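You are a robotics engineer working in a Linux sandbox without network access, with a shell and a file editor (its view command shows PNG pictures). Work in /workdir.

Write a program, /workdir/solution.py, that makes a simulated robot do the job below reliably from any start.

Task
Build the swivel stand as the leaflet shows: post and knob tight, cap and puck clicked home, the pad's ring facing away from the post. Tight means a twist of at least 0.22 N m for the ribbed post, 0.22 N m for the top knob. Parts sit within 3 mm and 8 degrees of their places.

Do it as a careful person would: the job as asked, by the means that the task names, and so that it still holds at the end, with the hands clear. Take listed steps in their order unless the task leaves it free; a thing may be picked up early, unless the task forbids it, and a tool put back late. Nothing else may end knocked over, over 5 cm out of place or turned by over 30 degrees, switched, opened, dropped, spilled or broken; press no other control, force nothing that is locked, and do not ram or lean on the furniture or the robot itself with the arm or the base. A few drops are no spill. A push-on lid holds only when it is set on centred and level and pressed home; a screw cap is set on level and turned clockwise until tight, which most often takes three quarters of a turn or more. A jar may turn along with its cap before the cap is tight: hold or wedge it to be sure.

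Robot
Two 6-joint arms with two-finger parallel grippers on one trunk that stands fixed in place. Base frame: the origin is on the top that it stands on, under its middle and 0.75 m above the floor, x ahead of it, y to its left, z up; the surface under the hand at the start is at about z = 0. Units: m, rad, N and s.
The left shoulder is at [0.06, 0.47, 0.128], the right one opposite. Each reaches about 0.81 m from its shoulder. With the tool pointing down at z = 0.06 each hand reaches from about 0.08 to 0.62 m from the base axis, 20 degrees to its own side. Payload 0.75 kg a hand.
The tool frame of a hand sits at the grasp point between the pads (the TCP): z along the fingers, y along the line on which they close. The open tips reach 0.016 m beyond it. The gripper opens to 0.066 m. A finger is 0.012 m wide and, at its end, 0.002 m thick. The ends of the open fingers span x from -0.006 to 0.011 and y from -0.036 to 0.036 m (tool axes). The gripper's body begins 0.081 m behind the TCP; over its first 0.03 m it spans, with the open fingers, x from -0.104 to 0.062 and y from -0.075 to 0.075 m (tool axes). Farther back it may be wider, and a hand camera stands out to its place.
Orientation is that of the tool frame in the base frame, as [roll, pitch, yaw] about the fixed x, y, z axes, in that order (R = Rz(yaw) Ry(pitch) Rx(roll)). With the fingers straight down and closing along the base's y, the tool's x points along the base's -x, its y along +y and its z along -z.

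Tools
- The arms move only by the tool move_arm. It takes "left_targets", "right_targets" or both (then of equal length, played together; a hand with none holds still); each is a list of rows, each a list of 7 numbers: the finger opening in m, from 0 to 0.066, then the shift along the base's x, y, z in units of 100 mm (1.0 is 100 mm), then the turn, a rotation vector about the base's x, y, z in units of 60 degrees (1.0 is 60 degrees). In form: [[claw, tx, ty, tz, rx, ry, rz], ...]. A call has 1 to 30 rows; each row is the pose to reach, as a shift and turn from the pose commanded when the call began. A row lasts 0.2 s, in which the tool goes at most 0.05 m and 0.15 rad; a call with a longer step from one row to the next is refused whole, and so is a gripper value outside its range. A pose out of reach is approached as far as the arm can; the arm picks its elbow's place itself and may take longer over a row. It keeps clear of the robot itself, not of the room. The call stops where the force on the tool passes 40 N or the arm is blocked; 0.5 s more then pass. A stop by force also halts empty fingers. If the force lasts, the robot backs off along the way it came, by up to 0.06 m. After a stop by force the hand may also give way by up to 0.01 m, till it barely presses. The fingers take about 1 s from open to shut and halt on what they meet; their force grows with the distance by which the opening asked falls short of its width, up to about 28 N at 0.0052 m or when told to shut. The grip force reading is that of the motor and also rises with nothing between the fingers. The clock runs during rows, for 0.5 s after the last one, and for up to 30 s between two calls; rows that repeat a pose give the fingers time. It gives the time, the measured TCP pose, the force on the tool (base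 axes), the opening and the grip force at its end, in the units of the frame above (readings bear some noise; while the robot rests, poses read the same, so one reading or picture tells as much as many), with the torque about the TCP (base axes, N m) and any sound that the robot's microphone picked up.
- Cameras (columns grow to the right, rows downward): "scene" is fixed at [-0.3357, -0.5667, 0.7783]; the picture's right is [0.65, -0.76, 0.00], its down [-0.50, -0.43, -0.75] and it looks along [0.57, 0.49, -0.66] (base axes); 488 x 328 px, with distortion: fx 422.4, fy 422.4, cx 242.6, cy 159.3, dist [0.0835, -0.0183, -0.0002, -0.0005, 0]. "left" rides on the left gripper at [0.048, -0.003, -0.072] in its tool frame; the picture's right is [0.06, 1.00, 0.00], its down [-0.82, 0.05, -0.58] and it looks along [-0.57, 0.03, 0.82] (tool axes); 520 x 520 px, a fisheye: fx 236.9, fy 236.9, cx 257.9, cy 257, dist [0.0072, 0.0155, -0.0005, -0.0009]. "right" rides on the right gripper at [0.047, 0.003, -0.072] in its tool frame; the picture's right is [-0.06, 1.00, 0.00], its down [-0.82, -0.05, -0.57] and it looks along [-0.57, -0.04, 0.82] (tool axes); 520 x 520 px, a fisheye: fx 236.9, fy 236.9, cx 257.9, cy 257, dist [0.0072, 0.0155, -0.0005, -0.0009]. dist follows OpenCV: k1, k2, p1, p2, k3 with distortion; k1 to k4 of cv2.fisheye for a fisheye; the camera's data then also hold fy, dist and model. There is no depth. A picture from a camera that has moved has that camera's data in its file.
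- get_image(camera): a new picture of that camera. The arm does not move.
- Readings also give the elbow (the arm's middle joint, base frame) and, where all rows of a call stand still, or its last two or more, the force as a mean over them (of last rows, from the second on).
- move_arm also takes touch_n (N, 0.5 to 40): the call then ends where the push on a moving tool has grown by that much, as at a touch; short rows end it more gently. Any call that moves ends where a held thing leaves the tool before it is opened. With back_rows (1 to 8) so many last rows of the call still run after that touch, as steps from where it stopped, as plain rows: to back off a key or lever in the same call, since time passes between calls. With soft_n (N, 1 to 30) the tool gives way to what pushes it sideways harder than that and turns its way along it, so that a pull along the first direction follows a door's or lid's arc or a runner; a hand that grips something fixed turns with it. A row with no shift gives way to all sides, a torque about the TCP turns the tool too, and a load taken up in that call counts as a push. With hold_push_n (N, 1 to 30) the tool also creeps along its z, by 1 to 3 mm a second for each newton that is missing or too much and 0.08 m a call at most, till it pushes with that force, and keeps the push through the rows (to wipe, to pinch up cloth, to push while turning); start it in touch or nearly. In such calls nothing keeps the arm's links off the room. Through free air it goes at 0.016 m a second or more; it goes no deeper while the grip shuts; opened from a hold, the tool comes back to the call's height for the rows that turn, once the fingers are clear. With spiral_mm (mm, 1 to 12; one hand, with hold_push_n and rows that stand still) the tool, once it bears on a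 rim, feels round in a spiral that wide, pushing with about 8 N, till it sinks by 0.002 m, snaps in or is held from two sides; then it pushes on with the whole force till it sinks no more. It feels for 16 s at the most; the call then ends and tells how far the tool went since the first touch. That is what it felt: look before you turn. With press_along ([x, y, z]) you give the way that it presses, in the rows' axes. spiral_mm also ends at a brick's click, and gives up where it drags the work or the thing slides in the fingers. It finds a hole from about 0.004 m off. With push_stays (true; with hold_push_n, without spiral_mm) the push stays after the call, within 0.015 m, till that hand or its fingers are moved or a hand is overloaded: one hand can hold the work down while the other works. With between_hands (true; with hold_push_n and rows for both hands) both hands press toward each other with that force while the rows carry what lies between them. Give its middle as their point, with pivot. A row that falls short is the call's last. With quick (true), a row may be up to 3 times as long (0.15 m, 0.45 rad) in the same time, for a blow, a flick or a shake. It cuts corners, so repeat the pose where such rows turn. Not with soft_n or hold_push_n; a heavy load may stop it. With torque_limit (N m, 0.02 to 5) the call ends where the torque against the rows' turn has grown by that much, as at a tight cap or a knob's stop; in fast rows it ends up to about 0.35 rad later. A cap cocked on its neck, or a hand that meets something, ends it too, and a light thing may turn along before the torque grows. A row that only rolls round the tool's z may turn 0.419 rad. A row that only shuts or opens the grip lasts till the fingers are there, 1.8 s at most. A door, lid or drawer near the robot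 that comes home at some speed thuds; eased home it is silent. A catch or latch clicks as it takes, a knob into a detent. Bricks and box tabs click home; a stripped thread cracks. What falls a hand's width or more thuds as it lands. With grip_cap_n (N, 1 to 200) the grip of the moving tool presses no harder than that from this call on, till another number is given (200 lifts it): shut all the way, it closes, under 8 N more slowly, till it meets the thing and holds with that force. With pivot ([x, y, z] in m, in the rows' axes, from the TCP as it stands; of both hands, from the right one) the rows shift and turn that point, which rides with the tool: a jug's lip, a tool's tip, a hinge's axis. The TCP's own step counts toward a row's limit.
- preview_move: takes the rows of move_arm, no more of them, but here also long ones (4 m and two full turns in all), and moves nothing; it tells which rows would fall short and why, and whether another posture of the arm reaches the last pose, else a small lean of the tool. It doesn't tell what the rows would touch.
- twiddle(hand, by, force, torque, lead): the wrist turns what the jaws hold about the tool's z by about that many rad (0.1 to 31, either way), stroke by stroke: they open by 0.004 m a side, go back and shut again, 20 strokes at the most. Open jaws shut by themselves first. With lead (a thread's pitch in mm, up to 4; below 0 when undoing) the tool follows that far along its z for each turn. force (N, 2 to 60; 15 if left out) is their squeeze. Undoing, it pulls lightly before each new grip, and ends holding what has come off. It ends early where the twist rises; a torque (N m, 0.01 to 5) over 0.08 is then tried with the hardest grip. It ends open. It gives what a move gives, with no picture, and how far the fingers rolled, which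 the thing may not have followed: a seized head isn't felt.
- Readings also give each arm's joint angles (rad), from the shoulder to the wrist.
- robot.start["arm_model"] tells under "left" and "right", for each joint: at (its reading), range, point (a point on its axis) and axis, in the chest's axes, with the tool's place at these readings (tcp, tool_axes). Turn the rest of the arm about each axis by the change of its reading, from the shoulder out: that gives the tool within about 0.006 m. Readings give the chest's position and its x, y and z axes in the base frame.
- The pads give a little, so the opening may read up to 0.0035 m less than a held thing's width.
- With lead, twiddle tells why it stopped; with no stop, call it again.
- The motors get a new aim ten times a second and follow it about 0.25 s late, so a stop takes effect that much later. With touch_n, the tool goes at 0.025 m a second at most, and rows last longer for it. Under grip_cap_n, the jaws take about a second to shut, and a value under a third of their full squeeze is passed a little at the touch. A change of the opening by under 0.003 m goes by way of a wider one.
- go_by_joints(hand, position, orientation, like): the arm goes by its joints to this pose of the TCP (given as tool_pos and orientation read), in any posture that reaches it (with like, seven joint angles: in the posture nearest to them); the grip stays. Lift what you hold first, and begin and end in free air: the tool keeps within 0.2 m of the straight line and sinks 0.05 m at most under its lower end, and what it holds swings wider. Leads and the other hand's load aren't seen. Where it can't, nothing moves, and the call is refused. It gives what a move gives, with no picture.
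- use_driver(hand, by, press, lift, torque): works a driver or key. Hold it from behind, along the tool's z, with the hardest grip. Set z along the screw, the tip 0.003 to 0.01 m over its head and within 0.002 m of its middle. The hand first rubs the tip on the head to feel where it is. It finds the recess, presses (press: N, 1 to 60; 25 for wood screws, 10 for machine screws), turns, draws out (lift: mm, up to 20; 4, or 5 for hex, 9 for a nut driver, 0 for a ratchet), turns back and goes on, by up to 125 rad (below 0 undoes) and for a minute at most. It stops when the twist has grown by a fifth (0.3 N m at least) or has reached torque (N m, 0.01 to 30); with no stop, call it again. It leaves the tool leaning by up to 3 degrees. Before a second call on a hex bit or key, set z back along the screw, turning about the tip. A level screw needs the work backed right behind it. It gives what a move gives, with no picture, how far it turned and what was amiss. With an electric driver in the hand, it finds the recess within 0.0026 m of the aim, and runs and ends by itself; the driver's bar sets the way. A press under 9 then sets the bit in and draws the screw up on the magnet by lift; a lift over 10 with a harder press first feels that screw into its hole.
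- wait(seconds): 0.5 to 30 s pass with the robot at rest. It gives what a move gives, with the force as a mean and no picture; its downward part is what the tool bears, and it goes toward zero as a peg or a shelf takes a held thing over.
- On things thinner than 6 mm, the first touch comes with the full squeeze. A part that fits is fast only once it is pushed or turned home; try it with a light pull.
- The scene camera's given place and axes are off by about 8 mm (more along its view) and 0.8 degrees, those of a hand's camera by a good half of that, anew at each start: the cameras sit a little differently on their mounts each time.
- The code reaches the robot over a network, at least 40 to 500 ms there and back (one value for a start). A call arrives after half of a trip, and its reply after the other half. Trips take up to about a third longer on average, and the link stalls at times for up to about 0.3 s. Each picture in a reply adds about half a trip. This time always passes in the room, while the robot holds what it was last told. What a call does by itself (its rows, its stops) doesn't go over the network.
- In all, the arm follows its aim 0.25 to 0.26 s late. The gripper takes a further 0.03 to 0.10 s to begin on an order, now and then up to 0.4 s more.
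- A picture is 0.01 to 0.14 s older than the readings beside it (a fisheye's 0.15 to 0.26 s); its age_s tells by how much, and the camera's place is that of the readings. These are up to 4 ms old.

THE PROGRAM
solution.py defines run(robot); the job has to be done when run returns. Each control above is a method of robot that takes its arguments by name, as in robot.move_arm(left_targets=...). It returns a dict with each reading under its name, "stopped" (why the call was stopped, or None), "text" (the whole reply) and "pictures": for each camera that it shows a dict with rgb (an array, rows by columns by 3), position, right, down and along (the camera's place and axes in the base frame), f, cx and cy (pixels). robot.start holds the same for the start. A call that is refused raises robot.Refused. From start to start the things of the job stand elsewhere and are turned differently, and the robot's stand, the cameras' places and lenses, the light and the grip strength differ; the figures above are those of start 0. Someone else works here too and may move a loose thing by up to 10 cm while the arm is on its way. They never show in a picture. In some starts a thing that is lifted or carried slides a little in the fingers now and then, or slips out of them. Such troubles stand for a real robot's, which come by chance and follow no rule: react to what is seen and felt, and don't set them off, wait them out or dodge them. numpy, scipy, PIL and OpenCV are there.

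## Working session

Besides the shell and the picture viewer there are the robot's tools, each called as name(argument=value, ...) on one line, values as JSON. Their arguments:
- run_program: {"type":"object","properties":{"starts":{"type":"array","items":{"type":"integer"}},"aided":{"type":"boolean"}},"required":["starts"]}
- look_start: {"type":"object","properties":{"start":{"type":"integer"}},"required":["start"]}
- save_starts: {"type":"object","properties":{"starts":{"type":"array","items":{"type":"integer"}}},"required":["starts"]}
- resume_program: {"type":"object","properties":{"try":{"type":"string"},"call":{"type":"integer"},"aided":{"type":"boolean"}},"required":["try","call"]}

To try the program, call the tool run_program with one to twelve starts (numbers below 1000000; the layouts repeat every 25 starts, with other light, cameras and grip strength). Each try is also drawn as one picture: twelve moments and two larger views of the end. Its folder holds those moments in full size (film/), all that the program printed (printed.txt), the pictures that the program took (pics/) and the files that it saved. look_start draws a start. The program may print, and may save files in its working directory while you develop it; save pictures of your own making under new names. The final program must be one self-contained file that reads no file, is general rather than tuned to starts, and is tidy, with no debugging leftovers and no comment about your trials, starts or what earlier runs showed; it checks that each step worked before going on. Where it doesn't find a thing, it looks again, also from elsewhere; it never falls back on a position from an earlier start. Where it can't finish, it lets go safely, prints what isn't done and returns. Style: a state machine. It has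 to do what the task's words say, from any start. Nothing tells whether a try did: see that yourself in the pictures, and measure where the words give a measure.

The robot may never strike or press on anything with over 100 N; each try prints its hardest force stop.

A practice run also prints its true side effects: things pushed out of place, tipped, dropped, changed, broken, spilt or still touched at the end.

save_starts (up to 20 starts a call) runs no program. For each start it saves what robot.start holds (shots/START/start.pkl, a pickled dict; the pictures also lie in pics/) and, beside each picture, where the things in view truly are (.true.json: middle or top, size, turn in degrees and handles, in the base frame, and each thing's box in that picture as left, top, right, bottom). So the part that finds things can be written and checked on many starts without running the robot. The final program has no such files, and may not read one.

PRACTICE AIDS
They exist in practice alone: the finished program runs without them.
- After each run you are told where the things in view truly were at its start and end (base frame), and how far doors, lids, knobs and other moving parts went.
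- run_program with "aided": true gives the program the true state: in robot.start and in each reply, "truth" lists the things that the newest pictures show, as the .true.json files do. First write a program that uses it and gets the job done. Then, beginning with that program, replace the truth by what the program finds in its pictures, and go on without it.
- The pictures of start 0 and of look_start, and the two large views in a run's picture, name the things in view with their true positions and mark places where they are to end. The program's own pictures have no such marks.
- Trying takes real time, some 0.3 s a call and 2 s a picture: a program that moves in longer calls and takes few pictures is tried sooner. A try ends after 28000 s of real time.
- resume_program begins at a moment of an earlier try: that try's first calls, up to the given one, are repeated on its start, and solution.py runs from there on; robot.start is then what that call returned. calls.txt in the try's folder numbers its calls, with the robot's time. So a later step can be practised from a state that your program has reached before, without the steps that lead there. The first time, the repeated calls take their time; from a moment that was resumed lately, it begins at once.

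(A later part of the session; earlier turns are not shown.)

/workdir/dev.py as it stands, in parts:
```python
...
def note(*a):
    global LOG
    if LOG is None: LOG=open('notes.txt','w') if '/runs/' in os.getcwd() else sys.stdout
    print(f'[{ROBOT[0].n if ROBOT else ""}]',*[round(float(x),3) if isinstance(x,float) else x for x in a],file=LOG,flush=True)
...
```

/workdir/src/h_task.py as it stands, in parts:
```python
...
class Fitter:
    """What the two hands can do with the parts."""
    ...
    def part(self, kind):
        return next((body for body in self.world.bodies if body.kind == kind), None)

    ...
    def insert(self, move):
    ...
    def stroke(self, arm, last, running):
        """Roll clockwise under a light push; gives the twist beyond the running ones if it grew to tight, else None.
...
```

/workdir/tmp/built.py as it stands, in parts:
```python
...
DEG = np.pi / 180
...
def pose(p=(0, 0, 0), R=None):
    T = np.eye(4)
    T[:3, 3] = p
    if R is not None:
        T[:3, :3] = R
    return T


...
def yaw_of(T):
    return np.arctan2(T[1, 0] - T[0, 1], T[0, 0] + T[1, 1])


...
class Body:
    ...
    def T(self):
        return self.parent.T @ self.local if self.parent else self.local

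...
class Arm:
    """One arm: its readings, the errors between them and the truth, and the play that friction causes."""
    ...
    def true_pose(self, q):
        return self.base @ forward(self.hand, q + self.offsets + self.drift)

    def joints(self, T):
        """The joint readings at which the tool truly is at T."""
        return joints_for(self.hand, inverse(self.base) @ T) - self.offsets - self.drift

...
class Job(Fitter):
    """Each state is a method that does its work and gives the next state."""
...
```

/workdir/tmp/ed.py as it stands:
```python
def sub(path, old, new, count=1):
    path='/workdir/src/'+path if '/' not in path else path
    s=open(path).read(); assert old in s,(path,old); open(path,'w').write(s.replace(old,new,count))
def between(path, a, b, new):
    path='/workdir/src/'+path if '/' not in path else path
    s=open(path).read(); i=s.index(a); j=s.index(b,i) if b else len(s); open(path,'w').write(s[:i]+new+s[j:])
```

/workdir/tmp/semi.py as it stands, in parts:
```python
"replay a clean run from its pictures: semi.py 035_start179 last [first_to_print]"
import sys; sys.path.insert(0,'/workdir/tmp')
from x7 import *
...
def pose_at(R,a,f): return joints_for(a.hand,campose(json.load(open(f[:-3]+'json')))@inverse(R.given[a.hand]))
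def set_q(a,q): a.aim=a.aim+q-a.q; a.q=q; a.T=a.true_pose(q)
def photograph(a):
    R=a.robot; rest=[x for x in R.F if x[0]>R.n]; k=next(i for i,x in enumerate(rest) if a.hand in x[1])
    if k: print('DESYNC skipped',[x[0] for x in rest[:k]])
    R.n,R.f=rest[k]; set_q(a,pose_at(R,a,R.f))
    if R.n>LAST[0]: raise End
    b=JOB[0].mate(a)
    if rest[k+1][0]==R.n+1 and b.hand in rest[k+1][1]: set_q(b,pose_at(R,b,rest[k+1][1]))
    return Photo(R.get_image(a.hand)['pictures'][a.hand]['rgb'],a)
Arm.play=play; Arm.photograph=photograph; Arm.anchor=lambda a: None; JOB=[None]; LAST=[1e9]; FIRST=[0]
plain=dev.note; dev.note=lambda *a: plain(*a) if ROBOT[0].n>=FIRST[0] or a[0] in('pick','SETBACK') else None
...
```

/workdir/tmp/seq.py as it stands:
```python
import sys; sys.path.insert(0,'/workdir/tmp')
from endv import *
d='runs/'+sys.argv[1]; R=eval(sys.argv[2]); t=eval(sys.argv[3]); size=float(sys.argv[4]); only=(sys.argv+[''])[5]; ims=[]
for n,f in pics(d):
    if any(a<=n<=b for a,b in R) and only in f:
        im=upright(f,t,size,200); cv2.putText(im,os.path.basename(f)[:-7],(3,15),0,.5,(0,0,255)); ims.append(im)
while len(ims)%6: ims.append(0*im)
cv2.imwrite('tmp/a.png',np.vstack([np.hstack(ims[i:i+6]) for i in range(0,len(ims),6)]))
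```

```bash
cd /workdir && export OPENBLAS_NUM_THREADS=1 && python - <<'EOF'
import sys; sys.path.insert(0,'/workdir/tmp')
from ed import sub
sub('/workdir/tmp/semi.py','Arm.play=play;','''def stroke(J,a,last,running):
    R=a.robot; q=pose_at(R,a,next(f for n,f in R.F if n>R.n and a.hand in f)); T=a.true_pose(q)
    if T[2,3]>a.T[2,3]+.008: return 0.5
    set_q(a,a.joints(pose(T[:3,3],a.T[:3,:3]))); dev.note('   yaw',*[yaw_of(J.part(k).T)/DEG for k in('plate','collar')])
Fitter.stroke=stroke; old_click=Job.click
def click(J): J.sounds.append('snap'); return old_click(J)
Job.click=click; Arm.press=lambda a,f: None
Arm.play=play;''')
EOF
(timeout 3000 python tmp/semi.py 035_start178 2000 0 > tmp/s178.txt 2>&1 &) ; (timeout 3000 python tmp/semi.py 034_start166 2000 0 > tmp/s166.txt 2>&1 &); sleep 420; for s in 178 166; do grep -a -E "pick|SETB|DESY|yaw|refit (collar|plate)|Err" tmp/s$s.txt | sed 's/  */ /g; s/ lean.*//' | cut -c1-100 | tr '\n' ';'; echo; done
```

```text
[50] pick plate left;[70] pick slug left;[104] pick slug left;[141] pick slug left;[189] pick slug left;[219] pick cover left;[262] pick trim left;[302] pick post left;[324] yaw 29.191 -61.901;[340] yaw 29.442 -61.9;[364] yaw 29.201 -61.902;[392] yaw 29.322 -61.904;[437] pick glide left;DESYNC skipped [447];DESYNC skipped [450];DESYNC skipped [455];DESYNC skipped [459];DESYNC skipped [465];[472] pick collar right;[475] SETBACK the collar is not seen in the fingers;DESYNC skipped [481, 484];DESYNC skipped [488];[510] SETBACK the collar has shifted in the fingers;DESYNC skipped [520, 523];DESYNC skipped [528];[534] SETBACK the post is not where it was;DESYNC skipped [535];DESYNC skipped [543];DESYNC skipped [550];[555] SETBACK the collar is not where it was;DESYNC skipped [563, 568];DESYNC skipped [574];DESYNC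 skipped [580];DESYNC skipped [618];DESYNC skipped [641];DESYNC skipped [664];DESYNC skipped [762];DESYNC skipped [779];DESYNC skipped [784, 791, 794];DESYNC skipped [798];DESYNC skipped [806];DESYNC skipped [812];DESYNC skipped [816, 823, 827];DESYNC skipped [830];DESYNC skipped [835];DESYNC skipped [842];DESYNC skipped [854];DESYNC skipped [860];DESYNC skipped [864];DESYNC skipped [871];DESYNC skipped [877];
[49] pick glide right;[70] pick plate left;[88] pick slug left;[123] pick slug left;[157] pick slug left;[191] pick slug left;[226] pick cover left;[277] pick trim left;[314] pick post left;DESYNC skipped [378];[379] pick glide right;DESYNC skipped [403];DESYNC skipped [426];[440] SETBACK the post is not where it was;DESYNC skipped [441, 445, 450, 453];DESYNC skipped [458];DESYNC skipped [496, 499];[502] SETBACK the collar is not where it was;DESYNC skipped [507];DESYNC skipped [510];DESYNC skipped [527];DESYNC skipped [539];DESYNC skipped [560];DESYNC skipped [566];DESYNC skipped [570, 577, 580];DESYNC skipped [585];DESYNC skipped [591];DESYNC skipped [606];DESYNC skipped [631];DESYNC skipped [681];DESYNC skipped [708];DESYNC skipped [756];DESYNC skipped [778];DESYNC skipped [799];DESYNC skipped [803, 809, 812];DESYNC skipped [818];DESYNC skipped [827];DESYNC skipped [843];DESYNC skipped [848];DESYNC skipped [854];DESYNC skipped [866];DESYNC skipped [869];DESYNC skipped [874];DESYNC skipped [878];DESYNC skipped [884];DESYNC skipped [891];DESYNC skipped [901, 904];DESYNC skipped [912];DESYNC skipped [928];DESYNC skipped [933];DESYNC skipped [943, 948];DESYNC skipped [952];DESYNC skipped [961];DESYNC skipped [968];DESYNC skipped [980];DESYNC skipped [992];DESYNC skipped [995];DESYNC skipped [1001];DESYNC skipped [1005, 1010, 1014];DESYNC skipped [1018];DESYNC skipped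 [1023];DESYNC skipped [1035];DESYNC skipped [1041];DESYNC skipped [1044];
```

```bash
cd /workdir && export OPENBLAS_NUM_THREADS=1 && pkill -f semi.py; rm tmp/semi/178_* tmp/semi/166_*; python - <<'EOF'
import sys; sys.path.insert(0,'/workdir/tmp')
from ed import sub
sub('/workdir/tmp/semi.py','''    if T[2,3]>a.T[2,3]+.008: return 0.5
''','''    N=[n for n,f in R.F if n>R.n]
    if N[3]!=N[2]+1: return 0.5
''')
sub('/workdir/tmp/semi.py','Arm.play=play;','''old_plan=Fitter.plan_move
def plan_move(J,body,goals,step=None):
    R=J.arms[0].robot; f=next((f for n,f in R.F if n>R.n),''); arms=J.arms; m=old_plan(J,body,goals,step)
    if m and step and m.arm.hand not in f: J.arms=[a for a in arms if a.hand in f]; m=old_plan(J,body,goals,step) or m; J.arms=arms
    return m
Fitter.plan_move=plan_move
Arm.play=play;''')
sub('/workdir/tmp/semi.py','if rest[k+1][0]==','if rest[k+1:] and rest[k+1][0]==')
EOF
(timeout 3000 python tmp/semi.py 035_start178 2000 0 > tmp/s178.txt 2>&1 &) ; (timeout 3000 python tmp/semi.py 034_start166 2000 0 > tmp/s166.txt 2>&1 &)
python tmp/seq.py 035_start178 "[(540,830)]" "(.23,-.015,.09)" 0.1
```

```text
(no output)
```

View /workdir/tmp/a.png

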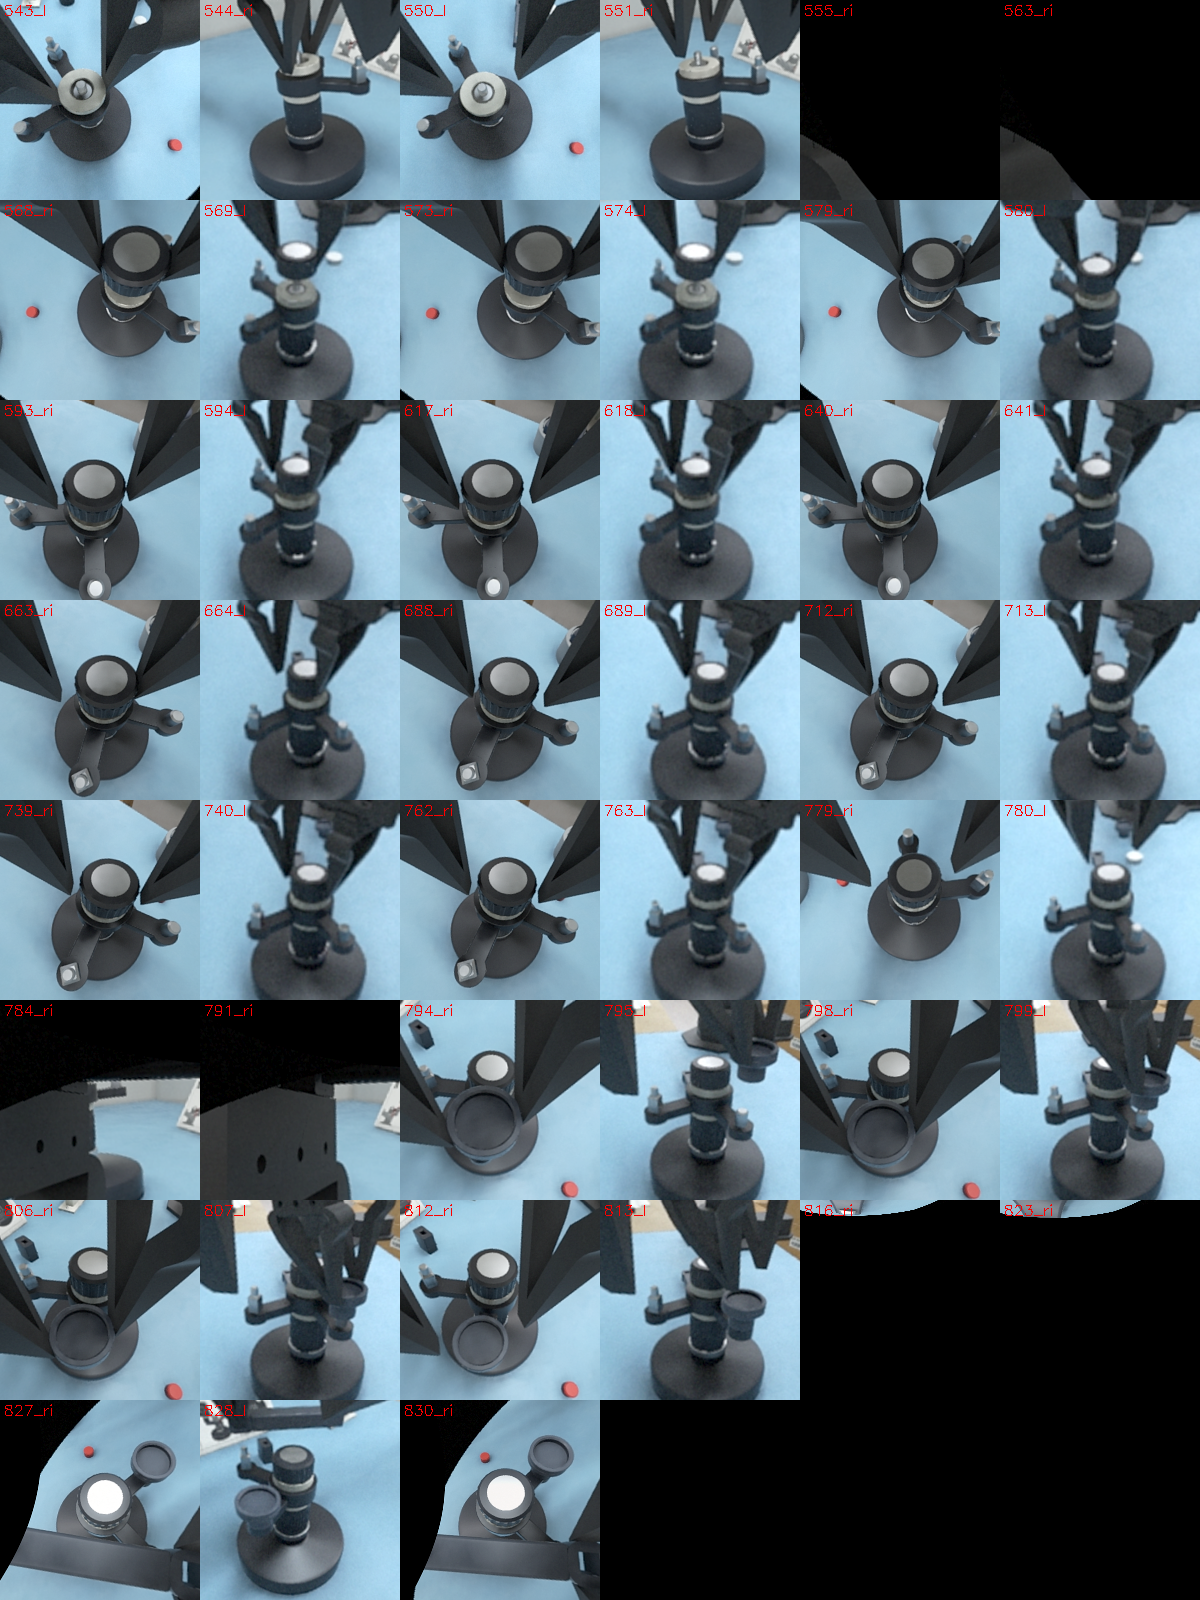

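```bash
cd /workdir; ps aux | grep semi | head; cmp solution.py tmp/final_034.py && echo same; wc -l solution.py src/*.py; tail -5 tmp/s178.txt tmp/s166.txt
```

```text
agent     4249  0.0  0.0   7696  3268 ?        S    06:21   0:00 timeout 3000 python tmp/semi.py 035_start178 2000 0
agent     4251  0.0  0.0   7696  3276 ?        S    06:21   0:00 timeout 3000 python tmp/semi.py 034_start166 2000 0
agent     4276  0.0  0.0   4320  2644 ?        S    06:21   0:00 grep semi
same
  2273 solution.py
   170 src/a_base.py
   167 src/b_shapes.py
   299 src/c_vision.py
   246 src/d_arm.py
   250 src/e_world.py
   196 src/f_find.py
   255 src/g_plan.py
   419 src/h_task.py
   307 src/i_job.py
  4582 totaltail: option used in invalid context -- 5
```

```bash
cd /workdir; cat src/h_task.py
```

```text
# ---------------------------------------------------------------- handling parts

PARK = (0.33, 0.47, 0.24, 0)
VIEWS = ((0.20, 0.10, 0.21, -80), (0.31, 0.04, 0.2, -50), (0.42, 0.13, 0.21, 0, 8), (0.45, 0.28, 0.21, -60),
         (0.47, 0.42, 0.21, 10, 8), (0.30, 0.42, 0.21, 60), (0.33, 0.22, 0.22, 0), (0.19, 0.19, 0.2, -50, -8))
HOVER, CRUISE, DAB, SHALLOW = 15 * MM, 0.1, 4 * MM, 5 * MM
TIGHT, LONGEST_THREAD = 0.33, 50
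PLAY = {"collar": spread(0.4, 2.5, 0.5, 0.7), "cradle": spread(0.4, 0, 0.5, 1.2),
        "link": spread(0.4, 2, 0.5, 1.5), "socket": spread(0.4, 2, 0.5, 1.5)}
HAND_SOLIDS = [box((98, 80), 0, -160, -76, DARK, at=(-32, 0)), box((30, 45), 0, -76, -20, DARK),
               box((50, 50), 0, -250, -160, DARK)]
ROLLING_HAND = [disc(136, -160, -76, DARK)]


@dataclass
class Move:
    """A part, the arm that takes it with the tool's pose on it, where it lay and where it may end."""
    body: Body
    arm: Arm
    grip: Grip
    tool: np.ndarray
    origin: np.ndarray
    goals: list
    step: Step = None
    seat: np.ndarray = None
    eyes: tuple = ()
    tries: int = 0
    sounds_before: int = 0
    slipped: bool = False

    def held_well(self):
        """Whether the part still lies in the fingers as it should for being fitted."""
        error = twist_between(inverse(self.tool), self.body.local)
        if self.step.fixing == "screws":
            return norm(error[3:5]) < 3.5 * DEG and norm(error[:2]) < 3 * MM
        leeway = min(2.5 + 0.4 * self.step.setbacks, 3.7) * MM
        fingers_too_low = self.step.entries[0] * MM < SHALLOW and error[2] < -leeway
        return norm(error[3:5]) < 13 * DEG and not fingers_too_low


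def collar_headings(place):
    """The collar's turns at which the right arm reaches the parts that go onto it."""
    away = place - SHOULDER["right"]
    return np.arctan2(away[1], away[0]) - np.array([90, 75]) * DEG


def top_of(body):
    return apply(body.T, body.corners)[:, 2].max()


class Fitter:
    """What the two hands can do with the parts."""

    def __init__(self, robot):
        self.steps, self.sounds, self.clues = leaflet_steps(), [], []
        self.arms = [Arm(robot, hand, self.sounds) for hand in HANDS]
        self.world = World(self.arms)

    def part(self, kind):
        return next((body for body in self.world.bodies if body.kind == kind), None)

    def held(self, arm):
        return next((body for body in self.world.bodies if body.parent is arm), None)

    def others(self, body):
        return self.world.without([body])

    def mate(self, arm):
        return self.arms[arm is self.arms[0]]

    def grips(self, body):
        if has_toppled(body.T):
            return [toppled_grip(body)]
        carried = [other.kind for other in self.world.group(body) if other is not body]
        return next(([grip] for kind, grip in STAND_GRIPS.items() if kind in carried), GRIPS[body.kind])

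    def locate(self, bodies, photos, least, per_metre=0.0):
        """Seek the bodies in the photos. A match counts less the farther it lies from the last known place;
        one that falls short is kept as a hunch."""
        world, known = self.world, self.world.without(self.world.missed())
        for k, (score, T) in Search(known, photos).find([world.lumped(body) for body in bodies]).items():
            body, score = bodies[k], score - per_metre * norm((T - bodies[k].T)[:2, 3])
            if clearance(apply(T, surface_points(body.solids)), known) > -8 * MM or body.kind in SCENERY:
                if score > least:
                    world.put(body, None, T, spread(4, 4))
                elif score > body.hunch[0]:
                    body.hunch = score, T

    def photograph(self, arm):
        photo, mate = arm.photograph(), self.mate(arm)
        for points in [HAND_BODY] + [finger_points(FINGER_BODY, mate.width, side) for side in (1, -1)]:
            photo.blank_out(apply(mate.T, points))
        return photo

    def look(self, *arms, **hints):
        """Take a photo with each arm, and seek in them whatever is missed; gives each body's agreement."""
        world, photos = self.world, [self.photograph(arm) for arm in arms]
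        seen = world.absorb(photos, **hints)
        missed = world.missed()
        self.clues = self.clues[-2:] + photos if missed else []
        if missed:
            self.locate(missed, self.clues, 0.65, 0.25)
        return seen if missed == world.missed() else world.absorb(photos, **hints)

    def jog_stand(self):
        """Allow for what a touch may have done to the stand."""
        self.world.loosen(self.part("plate"), spread(0.5, 0.5))
        for step in self.steps:
            if step.done:
                play = PLAY.get(step.kind, spread(0.4, 0, 0.5, 0.4))
                self.world.rattle(step.body, step.nearest_seat(step.body.local), play)

    def stow_pad(self, pad):
        """Take the pad to be in its holder; that is looked at before it is gripped."""
        holder = self.part("holder")
        self.world.put(pad, holder, PAD_IN_HOLDER.nearest_seat(inverse(holder.T) @ pad.T), spread(1, 1, 0.3, 1.5))

    def has_clicked(self, move):
        return self.sounds[move.sounds_before:][-1:] == ["snap"]

    def route(self, arm, goal, opening):
        load, points, floor = self.held(arm), hand_points(max(arm.width, opening or 0)), CRUISE
        if load:
            points = np.vstack([points, apply(load.local, surface_points(self.world.lumped(load).solids))])
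            floor = max([top_of(self.world.lumped(body)) + PASSING for body in self.world.missed()], default=0)
        return find_route(arm, goal, points, self.others(load) + [Body("hand", HAND_SOLIDS, self.mate(arm).T)], floor)

    def travel(self, arm, goal, opening=None):
        if not arm.anchored:
            arm.anchor()
        path = self.route(arm, goal, opening)
        if path is None:
            raise Setback(f"the {arm.hand} arm finds no free way")
        arm.opening, arm.hover = arm.opening if opening is None else opening, 0.0
        arm.follow(path, pace=0.6 if self.held(arm) else 1.0)
        arm.hover = goal[2, 3]

    def watch(self, arm, place, across, hands):
        """Take the arm's camera to where it sees the place from the side; tells whether it got there."""
        view = viewpoint(arm, place, across, hands, self.others(self.held(self.mate(arm))))
        if view is None or not self.route(arm, view, OPEN):
            return False
        self.travel(arm, view, OPEN)
        note("   watch", (apply(view, arm.mount[:3, 3]) - place) * 1e3, arm.q)  # DEV
        return True

    def side_photos(self, arm, body, across=(0, 0, 0)):
        """A photo of the body from the side, or none if the arm can't get there."""
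        if not self.watch(arm, body.T[:3, 3], across, [Body("hand", HAND_SOLIDS, self.mate(arm).T)]):
            return []
        self.look(arm)
        photo = self.photograph(arm)
        self.park(arm)
        return [photo]

    def withdraw(self, arm):
        """Rise straight to the height at which the hand arrived."""
        arm.go(shifted(arm.T, max(arm.hover - arm.T[2, 3], HOVER) * UP), pace=0.5)

    def get_clear(self, arm):
        """After a setback: note a lost part, open the fingers unless they hold one, and rise."""
        load = self.held(arm)
        arm.press(0)
        if load and arm.width < 0.75 * arm.load_width:
            (self.stow_pad if load.kind == "pad" else self.world.lose)(load)
        if not arm.opening and not self.held(arm):
            arm.open_to(arm.width + 12 * MM)
        if arm.T[2, 3] < (arm.hover or 0.19) - 8 * MM:
            self.withdraw(arm)

    def park(self, arm):
        home = hand_pose(arm.hand, *PARK)
        if norm(arm.T[:3, 3] - home[:3, 3]) > 0.04:
            self.travel(arm, home)

    def goals(self, step):
        seat = self.part(step.carrier).T @ pose(np.array(step.seat) * MM)
        turns = collar_headings(seat[:3, 3]) - yaw_of(seat) if step.kind == "collar" else np.array(step.turns) * DEG
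        return [seat @ pose(R=rz(a)) for a in turns]

    def rise(self, step):
        """How far above its seat a part arrives: clear of its carrier, and of the knob beside it."""
        carrier, knob = self.part(step.carrier), self.part("knob")
        tops = [top_of(body) for body in (carrier, knob) if body is carrier or body.parent and body is not step.body]
        return max(max(tops) - apply(carrier.T, np.array(step.seat) * MM)[2], step.entries[0] * MM) + HOVER

    def stand_goals(self, site):
        plate, collar = self.part("plate"), self.part("collar")
        if not collar.rests_on(plate):
            return upright_at([site])
        return [pose(site, rz(a + yaw_of(plate.T) - yaw_of(collar.T))) for a in collar_headings(site)]

    def plan_move(self, body, goals, step=None):
        """The best arm and grip for taking the body to one of the goals, or None."""
        screw, rise = bool(step) and step.fixing == "screws", self.rise(step) if step else HOVER
        obstacles, best, least = self.others(body), None, np.inf
        carried = [other for other in self.world.group(body) if other.kind not in (body.kind, "post", "knob")]
        for lean, grip, arm in itertools.product((0,) if screw else LEANS, self.grips(body), self.arms):
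            if abs(lean) > grip.most_lean or step and not grip.fits or least < 0.06 * abs(lean) + 0.3:
                continue
            wide, narrow, known = hand_points(grip.opening), hand_points((grip.width + 8) * MM), {}
            for heading in grip.headings:
                tool = grip.tool(heading, lean, screw)
                cost = pose_cost(arm, body.T @ tool, 0.04, wide, obstacles + carried) + 0.06 * abs(lean)
                for goal in goals if cost < least else ():
                    key = ((goal @ tool).round(3) + 0.0).tobytes()
                    if key not in known:
                        known[key] = pose_cost(arm, shifted(goal @ tool, 3 * MM * UP), rise, narrow, obstacles)
                    if cost + known[key] < least:
                        best, least = Move(body, arm, grip, tool, body.T, goals, step), cost + known[key]
        return best

    def grasp(self, move):
        arm, body, grip, tool = move.arm, move.body, move.grip, move.tool
        self.park(self.mate(arm))
        rise = top_of(self.world.lumped(body)) - apply(body.T, np.array(grip.tips) * MM)[2] + HOVER
        if body.parent:
            rise = max(rise, top_of(body.parent) - body.T[2, 3] + HOVER)
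        self.travel(arm, shifted(body.T @ tool, rise * UP), grip.opening)
        self.world.loosen(body, spread(2, 2))
        seen = self.look(arm)[body] > SEEN
        if not seen and not body.parent:
            self.world.lose(body)
        moved = twist_between(move.origin, body.T)
        if not seen or norm(moved[:3]) > 0.012 or norm(moved[3:]) > 25 * DEG:
            raise Setback(f"the {body.kind} is not where it was")
        arm.settle(shifted(body.T @ tool, rise * UP), PINCH, 5 * MM, 10 * MM)
        arm.approach(body.T @ tool, PINCH, 8 * MM)
        arm.line_up(body.T @ tool, PINCH, 1.2 * MM)
        arm.swing_to(PINCH, apply(body.T @ tool, PINCH)[2])
        arm.open_to(0)
        note("pick", body.kind, arm.hand, "lean", 180 - tilt_of(arm.T) / DEG, "width", arm.width, "off", twist_between(inverse(tool), inverse(arm.T) @ body.T) * 1e3)  # DEV
        if abs(arm.width - grip.width * MM) > 4.5 * MM:
            raise Setback(f"the fingers missed the {body.kind}")

    def lift(self, move):
        arm, body = move.arm, move.body
        local, wanted, tips = inverse(arm.T) @ body.T, inverse(move.tool), np.array(move.grip.tips) * MM
        between_pads = shifted(wanted, (apply(local, tips) - apply(wanted, tips)) * [1, 0, 1])
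        self.world.put(body, arm, between_pads, spread(1, 2, 0.7, 1.5))
        arm.load_width = arm.width
        self.withdraw(arm)
        seen = self.look(arm)
        note("   in hand", seen.get(body), twist_between(wanted, body.local) * 1e3)  # DEV
        if seen[body] < 0.25:
            raise Setback(f"the {body.kind} is not seen in the fingers")

    def best_goal(self, arm, body, goals, rise):
        points, obstacles = hand_points(arm.width + 8 * MM), self.others(body)
        tools = [shifted(goal @ inverse(body.local), 5 * MM * UP) for goal in goals]
        costs = [pose_cost(arm, tool, rise - 5 * MM, points, obstacles, 0) for tool in tools]
        if not np.isfinite(min(costs)):
            raise Setback(f"the {body.kind} can't be brought to its place as it is held")
        return goals[np.argmin(costs)]

    def release(self, arm, body, parent, local):
        arm.open_to(arm.width + 12 * MM)
        self.world.put(body, parent, local, spread(0.7, 2, 1, 1) if parent else spread(2, 3))
        arm.hover = arm.T[2, 3] + top_of(self.world.lumped(body)) + HOVER - apply(arm.T, FINGER_BODY)[:, 2].min()
        self.jog_stand()
        self.withdraw(arm)

    def set_down(self, arm, body, goals):
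        goal = self.best_goal(arm, body, goals, HOVER)
        self.travel(arm, shifted(goal @ inverse(body.local), 0.02 * UP))
        self.world.loosen(body, 2 * SLIP)
        self.look(arm)
        arm.go(shifted(goal @ inverse(body.local), -2.5 * MM * UP), pace=0.25, free=False)
        arm.press(0)
        self.release(arm, body, None, shifted(goal, (body.T - goal)[:3, 3] * [1, 1, 0]))
        if is_tilted(goal):
            self.world.lose(body)  # It goes on to tip or roll.
        self.look(arm)

    def tool_at(self, move, height):
        """The tool's pose when the held part is that far above its seat."""
        return shifted(self.part(move.step.carrier).T @ move.seat @ inverse(move.body.local), height * UP)

    def offset(self, move):
        return (move.body.T - self.part(move.step.carrier).T @ move.seat)[:3, 3]

    def bring(self, move):
        """Take the part above its seat, and the other hand to where it can watch from the side."""
        arm, step, mate = move.arm, move.step, self.mate(move.arm)
        rise = self.rise(step)
        goal = self.best_goal(arm, move.body, self.goals(step), rise)
        move.seat = inverse(self.part(step.carrier).T) @ goal
        hands = [Body("hand", HAND_SOLIDS, self.tool_at(move, height)) for height in (0, rise)]
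        if step.fixing == "screws":
            hands.append(Body("hand", ROLLING_HAND, hands[0].T))
        if clearance(apply(mate.T, HAND_BODY), hands) < 0.025:
            self.park(mate)
        self.travel(arm, self.tool_at(move, rise))
        move.eyes, place = (arm,), goal[:3, 3] + step.entries[-1] * MM * UP
        # A hand's own camera tells least along the tool's x; past the pad it sees nothing of the seat.
        for across in (3 * hands[0].T[:3, :2] if step.kind == "pad" else hands[0].T[:3, :1]).T:
            slip = 2.5 if len(move.eyes) == 1 else 0
            if self.watch(mate, place, across, hands):
                move.eyes = (arm, mate)
            self.observe(move, slip, doubted=move.body)

    def observe(self, move, slip, doubted=None):
        """Look at the held part and its carrier, and make sure that it can still go on."""
        body, carrier = move.body, self.part(move.step.carrier)
        self.jog_stand()
        self.world.loosen(body, slip * SLIP)
        seen = self.look(*move.eyes, doubted=doubted)
        note("      look", seen[body], seen[carrier], self.offset(move) * 1e3, truth_offset(body, carrier))  # DEV
        if seen[carrier] < 0.2 or norm(self.offset(move)[:2]) > 0.015:
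            raise Setback(f"the {carrier.kind} is not where it was")
        if seen[body] < 0.2 or not move.held_well():
            raise Setback(f"the {body.kind} has shifted in the fingers")
        self.best_goal(move.arm, body, [carrier.T @ move.seat], self.offset(move)[2] + HOVER)

    @staticmethod
    def coax(arm):
        """Push and wriggle, so that a bevel that rests on a rim slides in."""
        arm.press(11)
        for twist in (0.1, -0.2, 0.1):
            arm.roll_to(arm.roll + twist)
        arm.press(4)

    def find_entry(self, move, entry, within):
        """Dab the part down, round about where its way in should be, until it sinks below that height."""
        arm, body = move.arm, move.body
        arm.approach(self.tool_at(move, entry), body.local[:3, 3], min(7 * MM, self.offset(move)[2] - entry))
        arm.line_up(self.tool_at(move, entry), body.local[:3, 3], 3 * within)
        self.observe(move, 0.5)
        for attempt in range(10):
            foot, aside = body.local[:3, 3], 0.45 * MM * np.sqrt(max(0, attempt - 1)) * rz(2.4 * attempt)[:, 0]
            aim = shifted(self.tool_at(move, entry), aside)
            arm.line_up(aim, foot, within)
            arm.swing_down(foot, apply(aim, foot)[2] + 1.5 * MM)
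            before = self.offset(move)  # DEV
            arm.swing_on(foot, apply(aim, foot)[2] - DAB)
            note("   peck", before * 1e3, self.offset(move) * 1e3, "entry", entry * 1e3, "F", arm.reply[arm.hand + "_force"])  # DEV
            if entry < SHALLOW and self.offset(move)[2] > entry - DAB / 2 and norm(self.offset(move)[:2]) < 1.5 * MM:
                self.coax(arm)
                note("   coax", self.offset(move) * 1e3)  # DEV
            self.observe(move, 0.7, doubted=body if attempt else None)
            if self.offset(move)[2] < entry - DAB / 2 or self.has_clicked(move):
                return
        raise Setback(f"the {move.step.name} does not go on")

    def insert(self, move):
        arm, body, step = move.arm, move.body, move.step
        arm.settle(self.tool_at(move, self.offset(move)[2]), body.local[:3, 3], 4 * MM, 10 * MM)
        for entry in step.entries:
            self.find_entry(move, entry * MM, (0.4 if entry == step.entries[-1] or step.frail else 1.2) * MM)
        if step.frail:
            arm.swing_on(body.local[:3, 3], body.T[2, 3] - self.offset(move)[2] + 2.5 * MM)
            self.observe(move, 1)
        elif step.entries[-1] * MM > SHALLOW:
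            arm.go(self.tool_at(move, -3 * MM), pace=0.2, free=False)
        note("   down", self.offset(move) * 1e3, "F", arm.reply[arm.hand + "_force"])  # DEV
        if step.fixing == "rests" and self.offset(move)[2] > max(6, step.entries[-1] / 2) * MM:
            raise Setback(f"the {step.name} sticks on its way down")

    def free_rolls(self, arm, body):
        """The least and the most that the wrist can roll to where it is."""
        def is_free(roll):
            return clearance(apply(arm.T @ pose(R=rz(roll - arm.roll)), HAND_BODY), self.others(body)) > 0.01

        ends = []
        for way in (-1, 1):
            angle = arm.roll
            while way * angle < 2.6 and is_free(angle + way * 0.1):
                angle += way * 0.1
            ends.append(angle)
        return ends

    def stroke(self, arm, last, running):
        """Roll clockwise under a light push; gives the twist beyond the running ones if it grew to tight, else None.
        For the last twist a harder push keeps the stand from turning along."""
        arm.press(9)
        while arm.roll < last - 0.01:
            free, torque = np.median(running), arm.roll_to(min(arm.roll + 0.375, last))
            note("      roll", arm.roll, torque, arm.T[:3, 3] * 1e3, arm.reply[arm.hand + "_force"], true_of("plate", 0)[2], true_of("collar", 0)[2])  # DEV
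            running.append(min(torque, 0.15))
            if torque > free + 0.15:
                arm.press(21)
                torques = [torque]
                while len(torques) < 12 and arm.roll < last + 0.2 and torques[-1] > free + 0.1:
                    torques.append(arm.roll_to(arm.roll + 0.05))
                    twist = np.mean(torques[-3:]) - free
                    if len(torques) > 3 and twist > TIGHT:
                        note("      twist", torques, true_of("plate", 0)[2], arm.reply[arm.hand + "_force"])  # DEV
                        return twist
                note("      twist", torques, true_of("plate", 0)[2], arm.reply[arm.hand + "_force"])  # DEV
        return None

    def screw(self, move):
        """Turn the part down its thread, stroke by stroke, until it is tight."""
        arm, body, carrier = move.arm, move.body, self.part(move.step.carrier)
        world, plate, running = self.world, self.part("plate"), [0.1]
        first, last = self.free_rolls(arm, body)
        above = arm.T[2, 3] - body.T[2, 3]
        for _ in range(int(LONGEST_THREAD / max(last - first, 1)) + 2):
            height = arm.T[2, 3] - above - (carrier.T @ move.seat)[2, 3]
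            world.put(body, carrier, shifted(move.seat, height * UP), spread(0.3, 0, 1))
            before, twist = arm.T, self.stroke(arm, last, running)
            arm.press(0)
            moved = (arm.T - before)[:3, 3]
            plate.local, body.local = shifted(plate.local, moved * [1, 1, 0]), shifted(body.local, moved * UP)
            world.loosen(plate, spread(2, 3))
            note("   stroke", height * 1e3, moved * 1e3, true_of(body.kind, 0))  # DEV
            if twist:
                print(f"The {body.kind} is tight, with a twist of {twist:.2f} N m.")
                return
            arm.open_to(arm.width + 12 * MM)
            arm.roll_to(first)
            if not self.look(*move.eyes)[plate] > SEEN:
                raise Setback("the stand has moved")
            upright = rz(yaw_of(arm.T[:3, :3] @ DOWN)) @ DOWN
            arm.settle(pose(body.T[:3, 3] + above * UP, upright), np.zeros(3), 0.8 * MM, 1.5 * MM)
            arm.open_to(0)
        raise Setback(f"the {body.kind} does not come tight")
```

```bash
cd /workdir; cat src/i_job.py
```

```text
# ---------------------------------------------------------------- the state machine

SMALL = ("slug",) * 4 + ("trim", "glide", "glide", "puck", "cap", "knob")
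# Things are sought in these rounds, the large ones first.
KIT = (SCENERY, ("plate", "cover", "collar", "link"), SMALL + ("post", "cradle", "socket"))
SITES = [p for p in itertools.product(np.arange(0.18, 0.27, 0.01), np.arange(-0.06, 0.02, 0.01), [0])
         if norm(p[:2] - SHOULDER["right"][:2]) < 0.495 and norm(p[:2] - SHOULDER["left"][:2]) < 0.53]
KEEP_OUT = {"slug": 0.086, "cover": 0.08, "trim": 0.09, "post": 0.11, "link": 0.13, "socket": 0.13}
MOST_TRIES = 14


def upright_at(places):
    return [pose(place, rz(a * DEG)) for place in places for a in ANY_TURN]


class Job(Fitter):
    """Each state is a method that does its work and gives the next state."""

    def __init__(self, robot):
        super().__init__(robot)
        self.site, self.move, self.overview = None, None, []

    @property
    def step(self):
        return next((step for step in self.steps if not step.done), None)

    def loose(self):
        return [body for body in self.others(self.part("plate")) if body.kind in GRIPS]

    def blockers(self, site):
        gaps = {body: norm(apply(body.T, surface_points(body.solids))[:, :2] - site[:2]).min() for body in self.loose()}
        return [body for body, gap in gaps.items() if gap < KEEP_OUT.get(body.kind, 0.105)]

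    def free_places(self, body, arms, lying):
        """Poses for the body on one free spot after another, the roomiest and nearest first. They are upright
        unless it had toppled where it was lying."""
        others = self.others(body) + [Body("site", [disc(110, 0, 20, DARK)], pose(self.site))]
        outline, start = surface_points(body.solids), body.T[:3, 3]
        rest = lying[:3, :3] if has_toppled(lying) else np.eye(3)
        turned = [on_table(body.solids, rz(a * DEG) @ rest) for a in ANY_TURN]
        enough = norm(apply(turned[0], outline)[:, :2]).max() + 0.04

        def merit(spot):
            room, head_room = clearance(spot[None], others, enough), clearance(spot[None] + 0.11 * UP, others, 0.15)
            return 12 * room + 4 * head_room - norm(spot - start)

        spots, offered = [SHOULDER[arm.hand] * [1, 1, 0] + reach * rz(SIDE[arm.hand] * bearing)[:, 0] for arm in arms
                          for reach in np.arange(0.26, 0.48, 0.03) for bearing in np.arange(0, 1.4, 0.08)], [start]
        for spot in sorted(spots, key=merit, reverse=True):
            if len(offered) <= 8 and norm(np.array(offered) - spot).min() > 0.06:
                offered.append(spot)
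                yield [shifted(T, spot) for T in turned if clearance(apply(T, outline) + spot, others) > 0.015]

    def plan_aside(self, body):
        """A move of the body to a free spot, or else of a neighbour that may be in the way."""
        gaps = {other: norm(other.T[:2, 3] - body.T[:2, 3]) for other in self.loose() if other.kind != "pad"}
        crowd = [other for other in sorted(gaps, key=gaps.get) if gaps[other] < 0.11]
        moves = (self.plan_move(other, places) for other in crowd if self.plan_move(other, [other.T])
                 for places in self.free_places(other, self.arms, other.T))
        return next(filter(None, moves), None)

    def plan_righting(self, body):
        """A move that tips a toppled part up, or else one that lays it so that the next move can."""
        spots, angle = list(self.free_places(body, self.arms, body.T)), min(tilt_of(body.T), 2 * max(LEANS) * DEG)
        direct = ([tipped(body.solids, T, angle) for T in places] for places in spots)
        handy = ([T for T in places if self.plan_move(replace(body, local=T), [tipped(body.solids, T, angle)])]
                 for places in spots)
        return next(filter(None, (self.plan_move(body, goals) for goals in itertools.chain(direct, handy))), None)

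    def reopen_popped(self):
        """If fewer parts are clicked home than should be, the likeliest one is to be pressed again."""
        home = [step for step in reversed(self.steps) if step.fixing == "clicks" and step.done]
        suspect = min(home, key=lambda step: step.silent_presses, default=None)
        if home and self.sounds.count("snap") - self.sounds.count("pop") < len(home) and suspect.silent_presses < 2:
            suspect.done = False

    # ---- states

    def survey(self):
        world, photos = self.world, self.overview
        self.park(self.arms[1])
        for arm in self.arms:
            for view in VIEWS:
                self.travel(arm, hand_pose(arm.hand, *view))
                photos.append(self.photograph(arm))
            self.park(arm)
        world.calibrate(photos)
        for kind in sum(KIT, ()):
            world.lose(Body(kind, SHAPES[kind], pose()))
        self.stow_pad(Body("pad", SHAPES["pad"], pose()))
        for rounds, least in (([SMALL + ("plate", "cover")], 0.45), (KIT, 0.6)):
            for body in world.bodies:
                body.missed = not body.parent
            for kinds in rounds:
                self.locate([body for body in world.bodies if body.kind in kinds], photos, least)
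            for photo in photos:
                world.absorb([photo])
        return self.plan

    def tell_ring(self):
        holder = self.part("holder")
        if not ring_is_in_front(self.part("pad"), self.overview):
            self.world.put(holder, None, holder.T @ pose(R=rz(np.pi)), spread(2, 2))
        return self.tell_puck

    def tell_puck(self):
        """The puck is shaped much like a slug, but it is white from every side, and steel only where it mirrors
        a lamp. Discs that leave a doubt are looked at from the side."""
        world = self.world
        discs = [body for body in world.bodies if body.kind in ("slug", "puck")]
        whiteness = {body: dimmest(body, world.bodies, self.overview) for body in discs}
        for arm, body in itertools.product(self.arms, sorted(discs, key=whiteness.get)):
            if min(whiteness[body], sorted(whiteness.values())[-2]) > 0.68:
                whiteness[body] = min(whiteness[body], dimmest(body, world.bodies, self.side_photos(arm, body)))
        note("   whiteness", [(body.kind, round(float(w), 2)) for body, w in whiteness.items()])  # DEV
        puck, whitest = self.part("puck"), max(discs, key=whiteness.get)
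        for body, T in ((puck, whitest.T), (whitest, puck.T)):
            world.put(body, None, T, spread(2, 2))
        self.overview = []
        return self.plan

    def search(self):
        """Look from one place after another, the nearest first, until the missed thing is found. If it shows
        plainly from none of them, the best hunch will do."""
        body = self.world.missed()[0]
        views = [(arm, hand_pose(arm.hand, *view)) for arm in self.arms for view in VIEWS]
        for arm, view in sorted(views, key=lambda v: norm(apply(v[1], (-0.08, 0, 0.2)) - body.T[:3, 3])):
            if body.missed and clearance(apply(view, hand_points(OPEN)), self.world.bodies) > 0.03:
                self.park(self.mate(arm))
                self.travel(arm, view, OPEN)
                self.look(arm)
        if body.hunch is not NO_MATCH:
            self.world.put(body, None, body.hunch[1], spread(4, 4))
        if body.missed:
            print(f"The {body.kind} can't be found.")
        return self.finish if body.missed else self.plan

    def inspect(self):
        """Look at a dropped part from the side as well, to be sure which way up it lies."""
        body, photos = self.world.dropped()[0], self.clues
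        across = 3 * cross(body.T[:3, 2], UP)
        for arm in self.arms:
            self.park(self.mate(arm))
            photos = photos + self.side_photos(arm, body, across)
        body.local = T = Search(self.others(body), photos).best_fit(body, place_of(body.solids, body.T), 0)[1]
        if body.kind in HOLE_WIDTHS and not hole_is_below(body, photos):
            T = tipped(body.solids, T, np.pi)
        self.world.put(body, None, T, spread(3, 4))
        note("   inspected", body.kind, tilt_of(T) / DEG, T[:3, 2], place_of(body.solids, T) * 1e3, true_of(body.kind, T[:3, 3]))  # DEV
        body.dropped = False
        return self.plan

    def plan(self):
        checkpoint(self, "plan")  # DEV
        self.reopen_popped()
        plate, step = self.part("plate"), self.step
        if self.world.missed():
            return self.search
        if self.world.dropped():
            return self.inspect
        if self.overview:
            return self.tell_ring
        if step is None or max(step.setbacks, step.moves) > MOST_TRIES:
            return self.finish
        if self.site is None:
            self.site = min(map(np.array, SITES), key=lambda p: len(self.blockers(p)) + norm(p - (0.21, -0.01, 0)))
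        if norm(plate.T[:3, 3] - self.site) > 0.022:
            body = (self.blockers(self.site) + [plate])[0]
            self.move = self.plan_move(plate, self.stand_goals(self.site)) if body is plate else None
        else:
            goals, spares = self.goals(step), [body for body in self.loose() if body.kind == step.kind]
            body = step.body = step.body or min(spares, key=lambda spare: norm((spare.T - goals[0])[:3, 3]))
            self.move = self.plan_righting(body) if has_toppled(body.T) else self.plan_move(body, goals, step)
        self.move, step.moves = self.move or self.plan_aside(body), step.moves + 1
        if self.move:
            return self.take
        if not body.parent:
            self.world.lose(body)
        raise Setback(f"the {body.kind} can't be gripped where it seems to be")

    def take(self):
        move, step = self.move, self.move.step
        self.grasp(move)
        move.sounds_before = len(self.sounds)
        if step and step.fixing != "rests" and step.sits(above=step.entries[0] - 1.5):
            move.seat, move.eyes = step.nearest_seat(move.body.local), (move.arm,)
            return self.tighten if step.fixing == "screws" else self.click
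        self.lift(move)
        return self.fit if step else self.put_down

    def put_down(self):
        self.park(self.mate(self.move.arm))
        self.set_down(self.move.arm, self.move.body, self.move.goals)
        note("   set down", truth_offset(self.move.body))  # DEV
        return self.plan

    def put_back(self):
        """Return the held part to where it lay, or to a free spot, so that it can be gripped anew."""
        move = self.move
        if move.body.kind == "pad":
            move.step = replace(PAD_IN_HOLDER, body=move.body)
            return self.fit
        free = clearance(apply(move.origin, surface_points(move.body.solids)), self.others(move.body)) > 0.01
        places = next(self.free_places(move.body, [move.arm], move.origin))
        move.step, move.goals = None, [move.origin] + places if free else places
        return self.put_down

    def fit(self):
        checkpoint(self, "fit")  # DEV
        move = self.move
        if move.step in self.steps and (move.tries > 2 or self.part("plate").missed or not move.held_well()):
            return self.put_back
        self.bring(move)
        self.insert(move)
        return {"rests": self.let_go, "screws": self.tighten, "clicks": self.click}[move.step.fixing]

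    def tighten(self):
        self.screw(self.move)
        return self.let_go

    def click(self):
        move = self.move
        for force in (12, 19, 26):
            if not self.has_clicked(move):
                move.arm.press(force)
                note("   press", force, move.arm.T[2, 3] * 1e3, move.arm.reply[move.arm.hand + "_force"])  # DEV
        if not self.has_clicked(move):
            if self.held(move.arm):
                raise Setback(f"the {move.body.kind} does not click")
            move.step.silent_presses += 1
        return self.let_go

    def let_go(self):
        move, carrier = self.move, self.part(self.move.step.carrier)
        if move.body.kind == "socket":
            move.seat = pose(move.seat[:3, 3])  # It is the same either way round, and the pad's turn counts from it.
        if move.slipped:
            self.world.put(move.body, carrier, move.seat, spread(1, 4, 2, 3))
        else:
            move.arm.press(5 if move.step.fixing == "clicks" else 0)
            self.release(move.arm, move.body, carrier, move.seat)
        return self.check

    def check(self):
        """Look whether the part sits. One that has slipped may well be elsewhere, so it has to show plainly."""
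        move = self.move
        body, step, least = move.body, move.step, 0.55 if move.slipped else 0.2
        stuck = [move.seat @ pose(height * MM * UP, ry(sag * DEG))
                 for height in np.arange(0, step.entries[-1] + 3, 4) for sag in {0, step.sag}]
        seen = self.look(*move.eyes, guesses={body: (stuck + strayed(body)[0], spread(1, 4, 2, 3))},
                         doubted=body if move.slipped else None)
        note("   seen", seen[body], twist_between(move.seat, body.local) * 1e3, true_of(body.kind, body.T[:3, 3]))  # DEV
        if seen[body] < least and seen[self.part("plate")] > 0.2:
            self.world.lose(body)
        if seen[body] < least or not step.sits():
            raise Setback(f"the {step.name} does not sit right")
        step.done = step.fixing == "rests" or not move.slipped
        return self.plan

    def recover(self):
        """Get the hands clear and look; then go on with the part that is still held, if any."""
        move, step = self.move, self.step or self.steps[-1]
        step.setbacks += 1
        if step.setbacks > MOST_TRIES + 3:
            return self.finish
        over_seat = move and move.step and move.eyes and self.held(move.arm) and norm(self.offset(move)[:2]) < 8 * MM
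        for arm in self.arms:
            self.get_clear(arm)
        if not self.world.bodies:
            return self.survey
        if over_seat and not self.held(move.arm):
            move.slipped = True
            return self.let_go
        self.look(*self.arms)
        if not move or not self.held(move.arm):
            return self.plan
        move.tries += 1
        return self.fit if move.step else self.put_back if move.tries > 2 else self.put_down

    def finish(self):
        """Set down whatever is still held, and take the hands away."""
        for arm in self.arms:
            load = self.held(arm)
            if load:
                arm.sink(load.T[2, 3] + 5 * MM)
                self.release(arm, load, None, load.T)
        for arm in self.arms:
            self.park(arm)

    def work(self, state):
        while state:
            try:
                state = state()
            except (Setback, ValueError, self.arms[0].robot.Refused) as trouble:
                note("SETBACK", trouble)  # DEV
                if False:  # DEV
                    print(f"Setback: {trouble}.")  # DEDENT
                state = None if state == self.finish else self.recover


def run(robot):
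    job = Job(robot)
    job.work(job.survey)
    undone = [step.name for step in job.steps if not step.done]
    print(f"Not done: {', '.join(undone)}." if undone else "The stand is built.")
```

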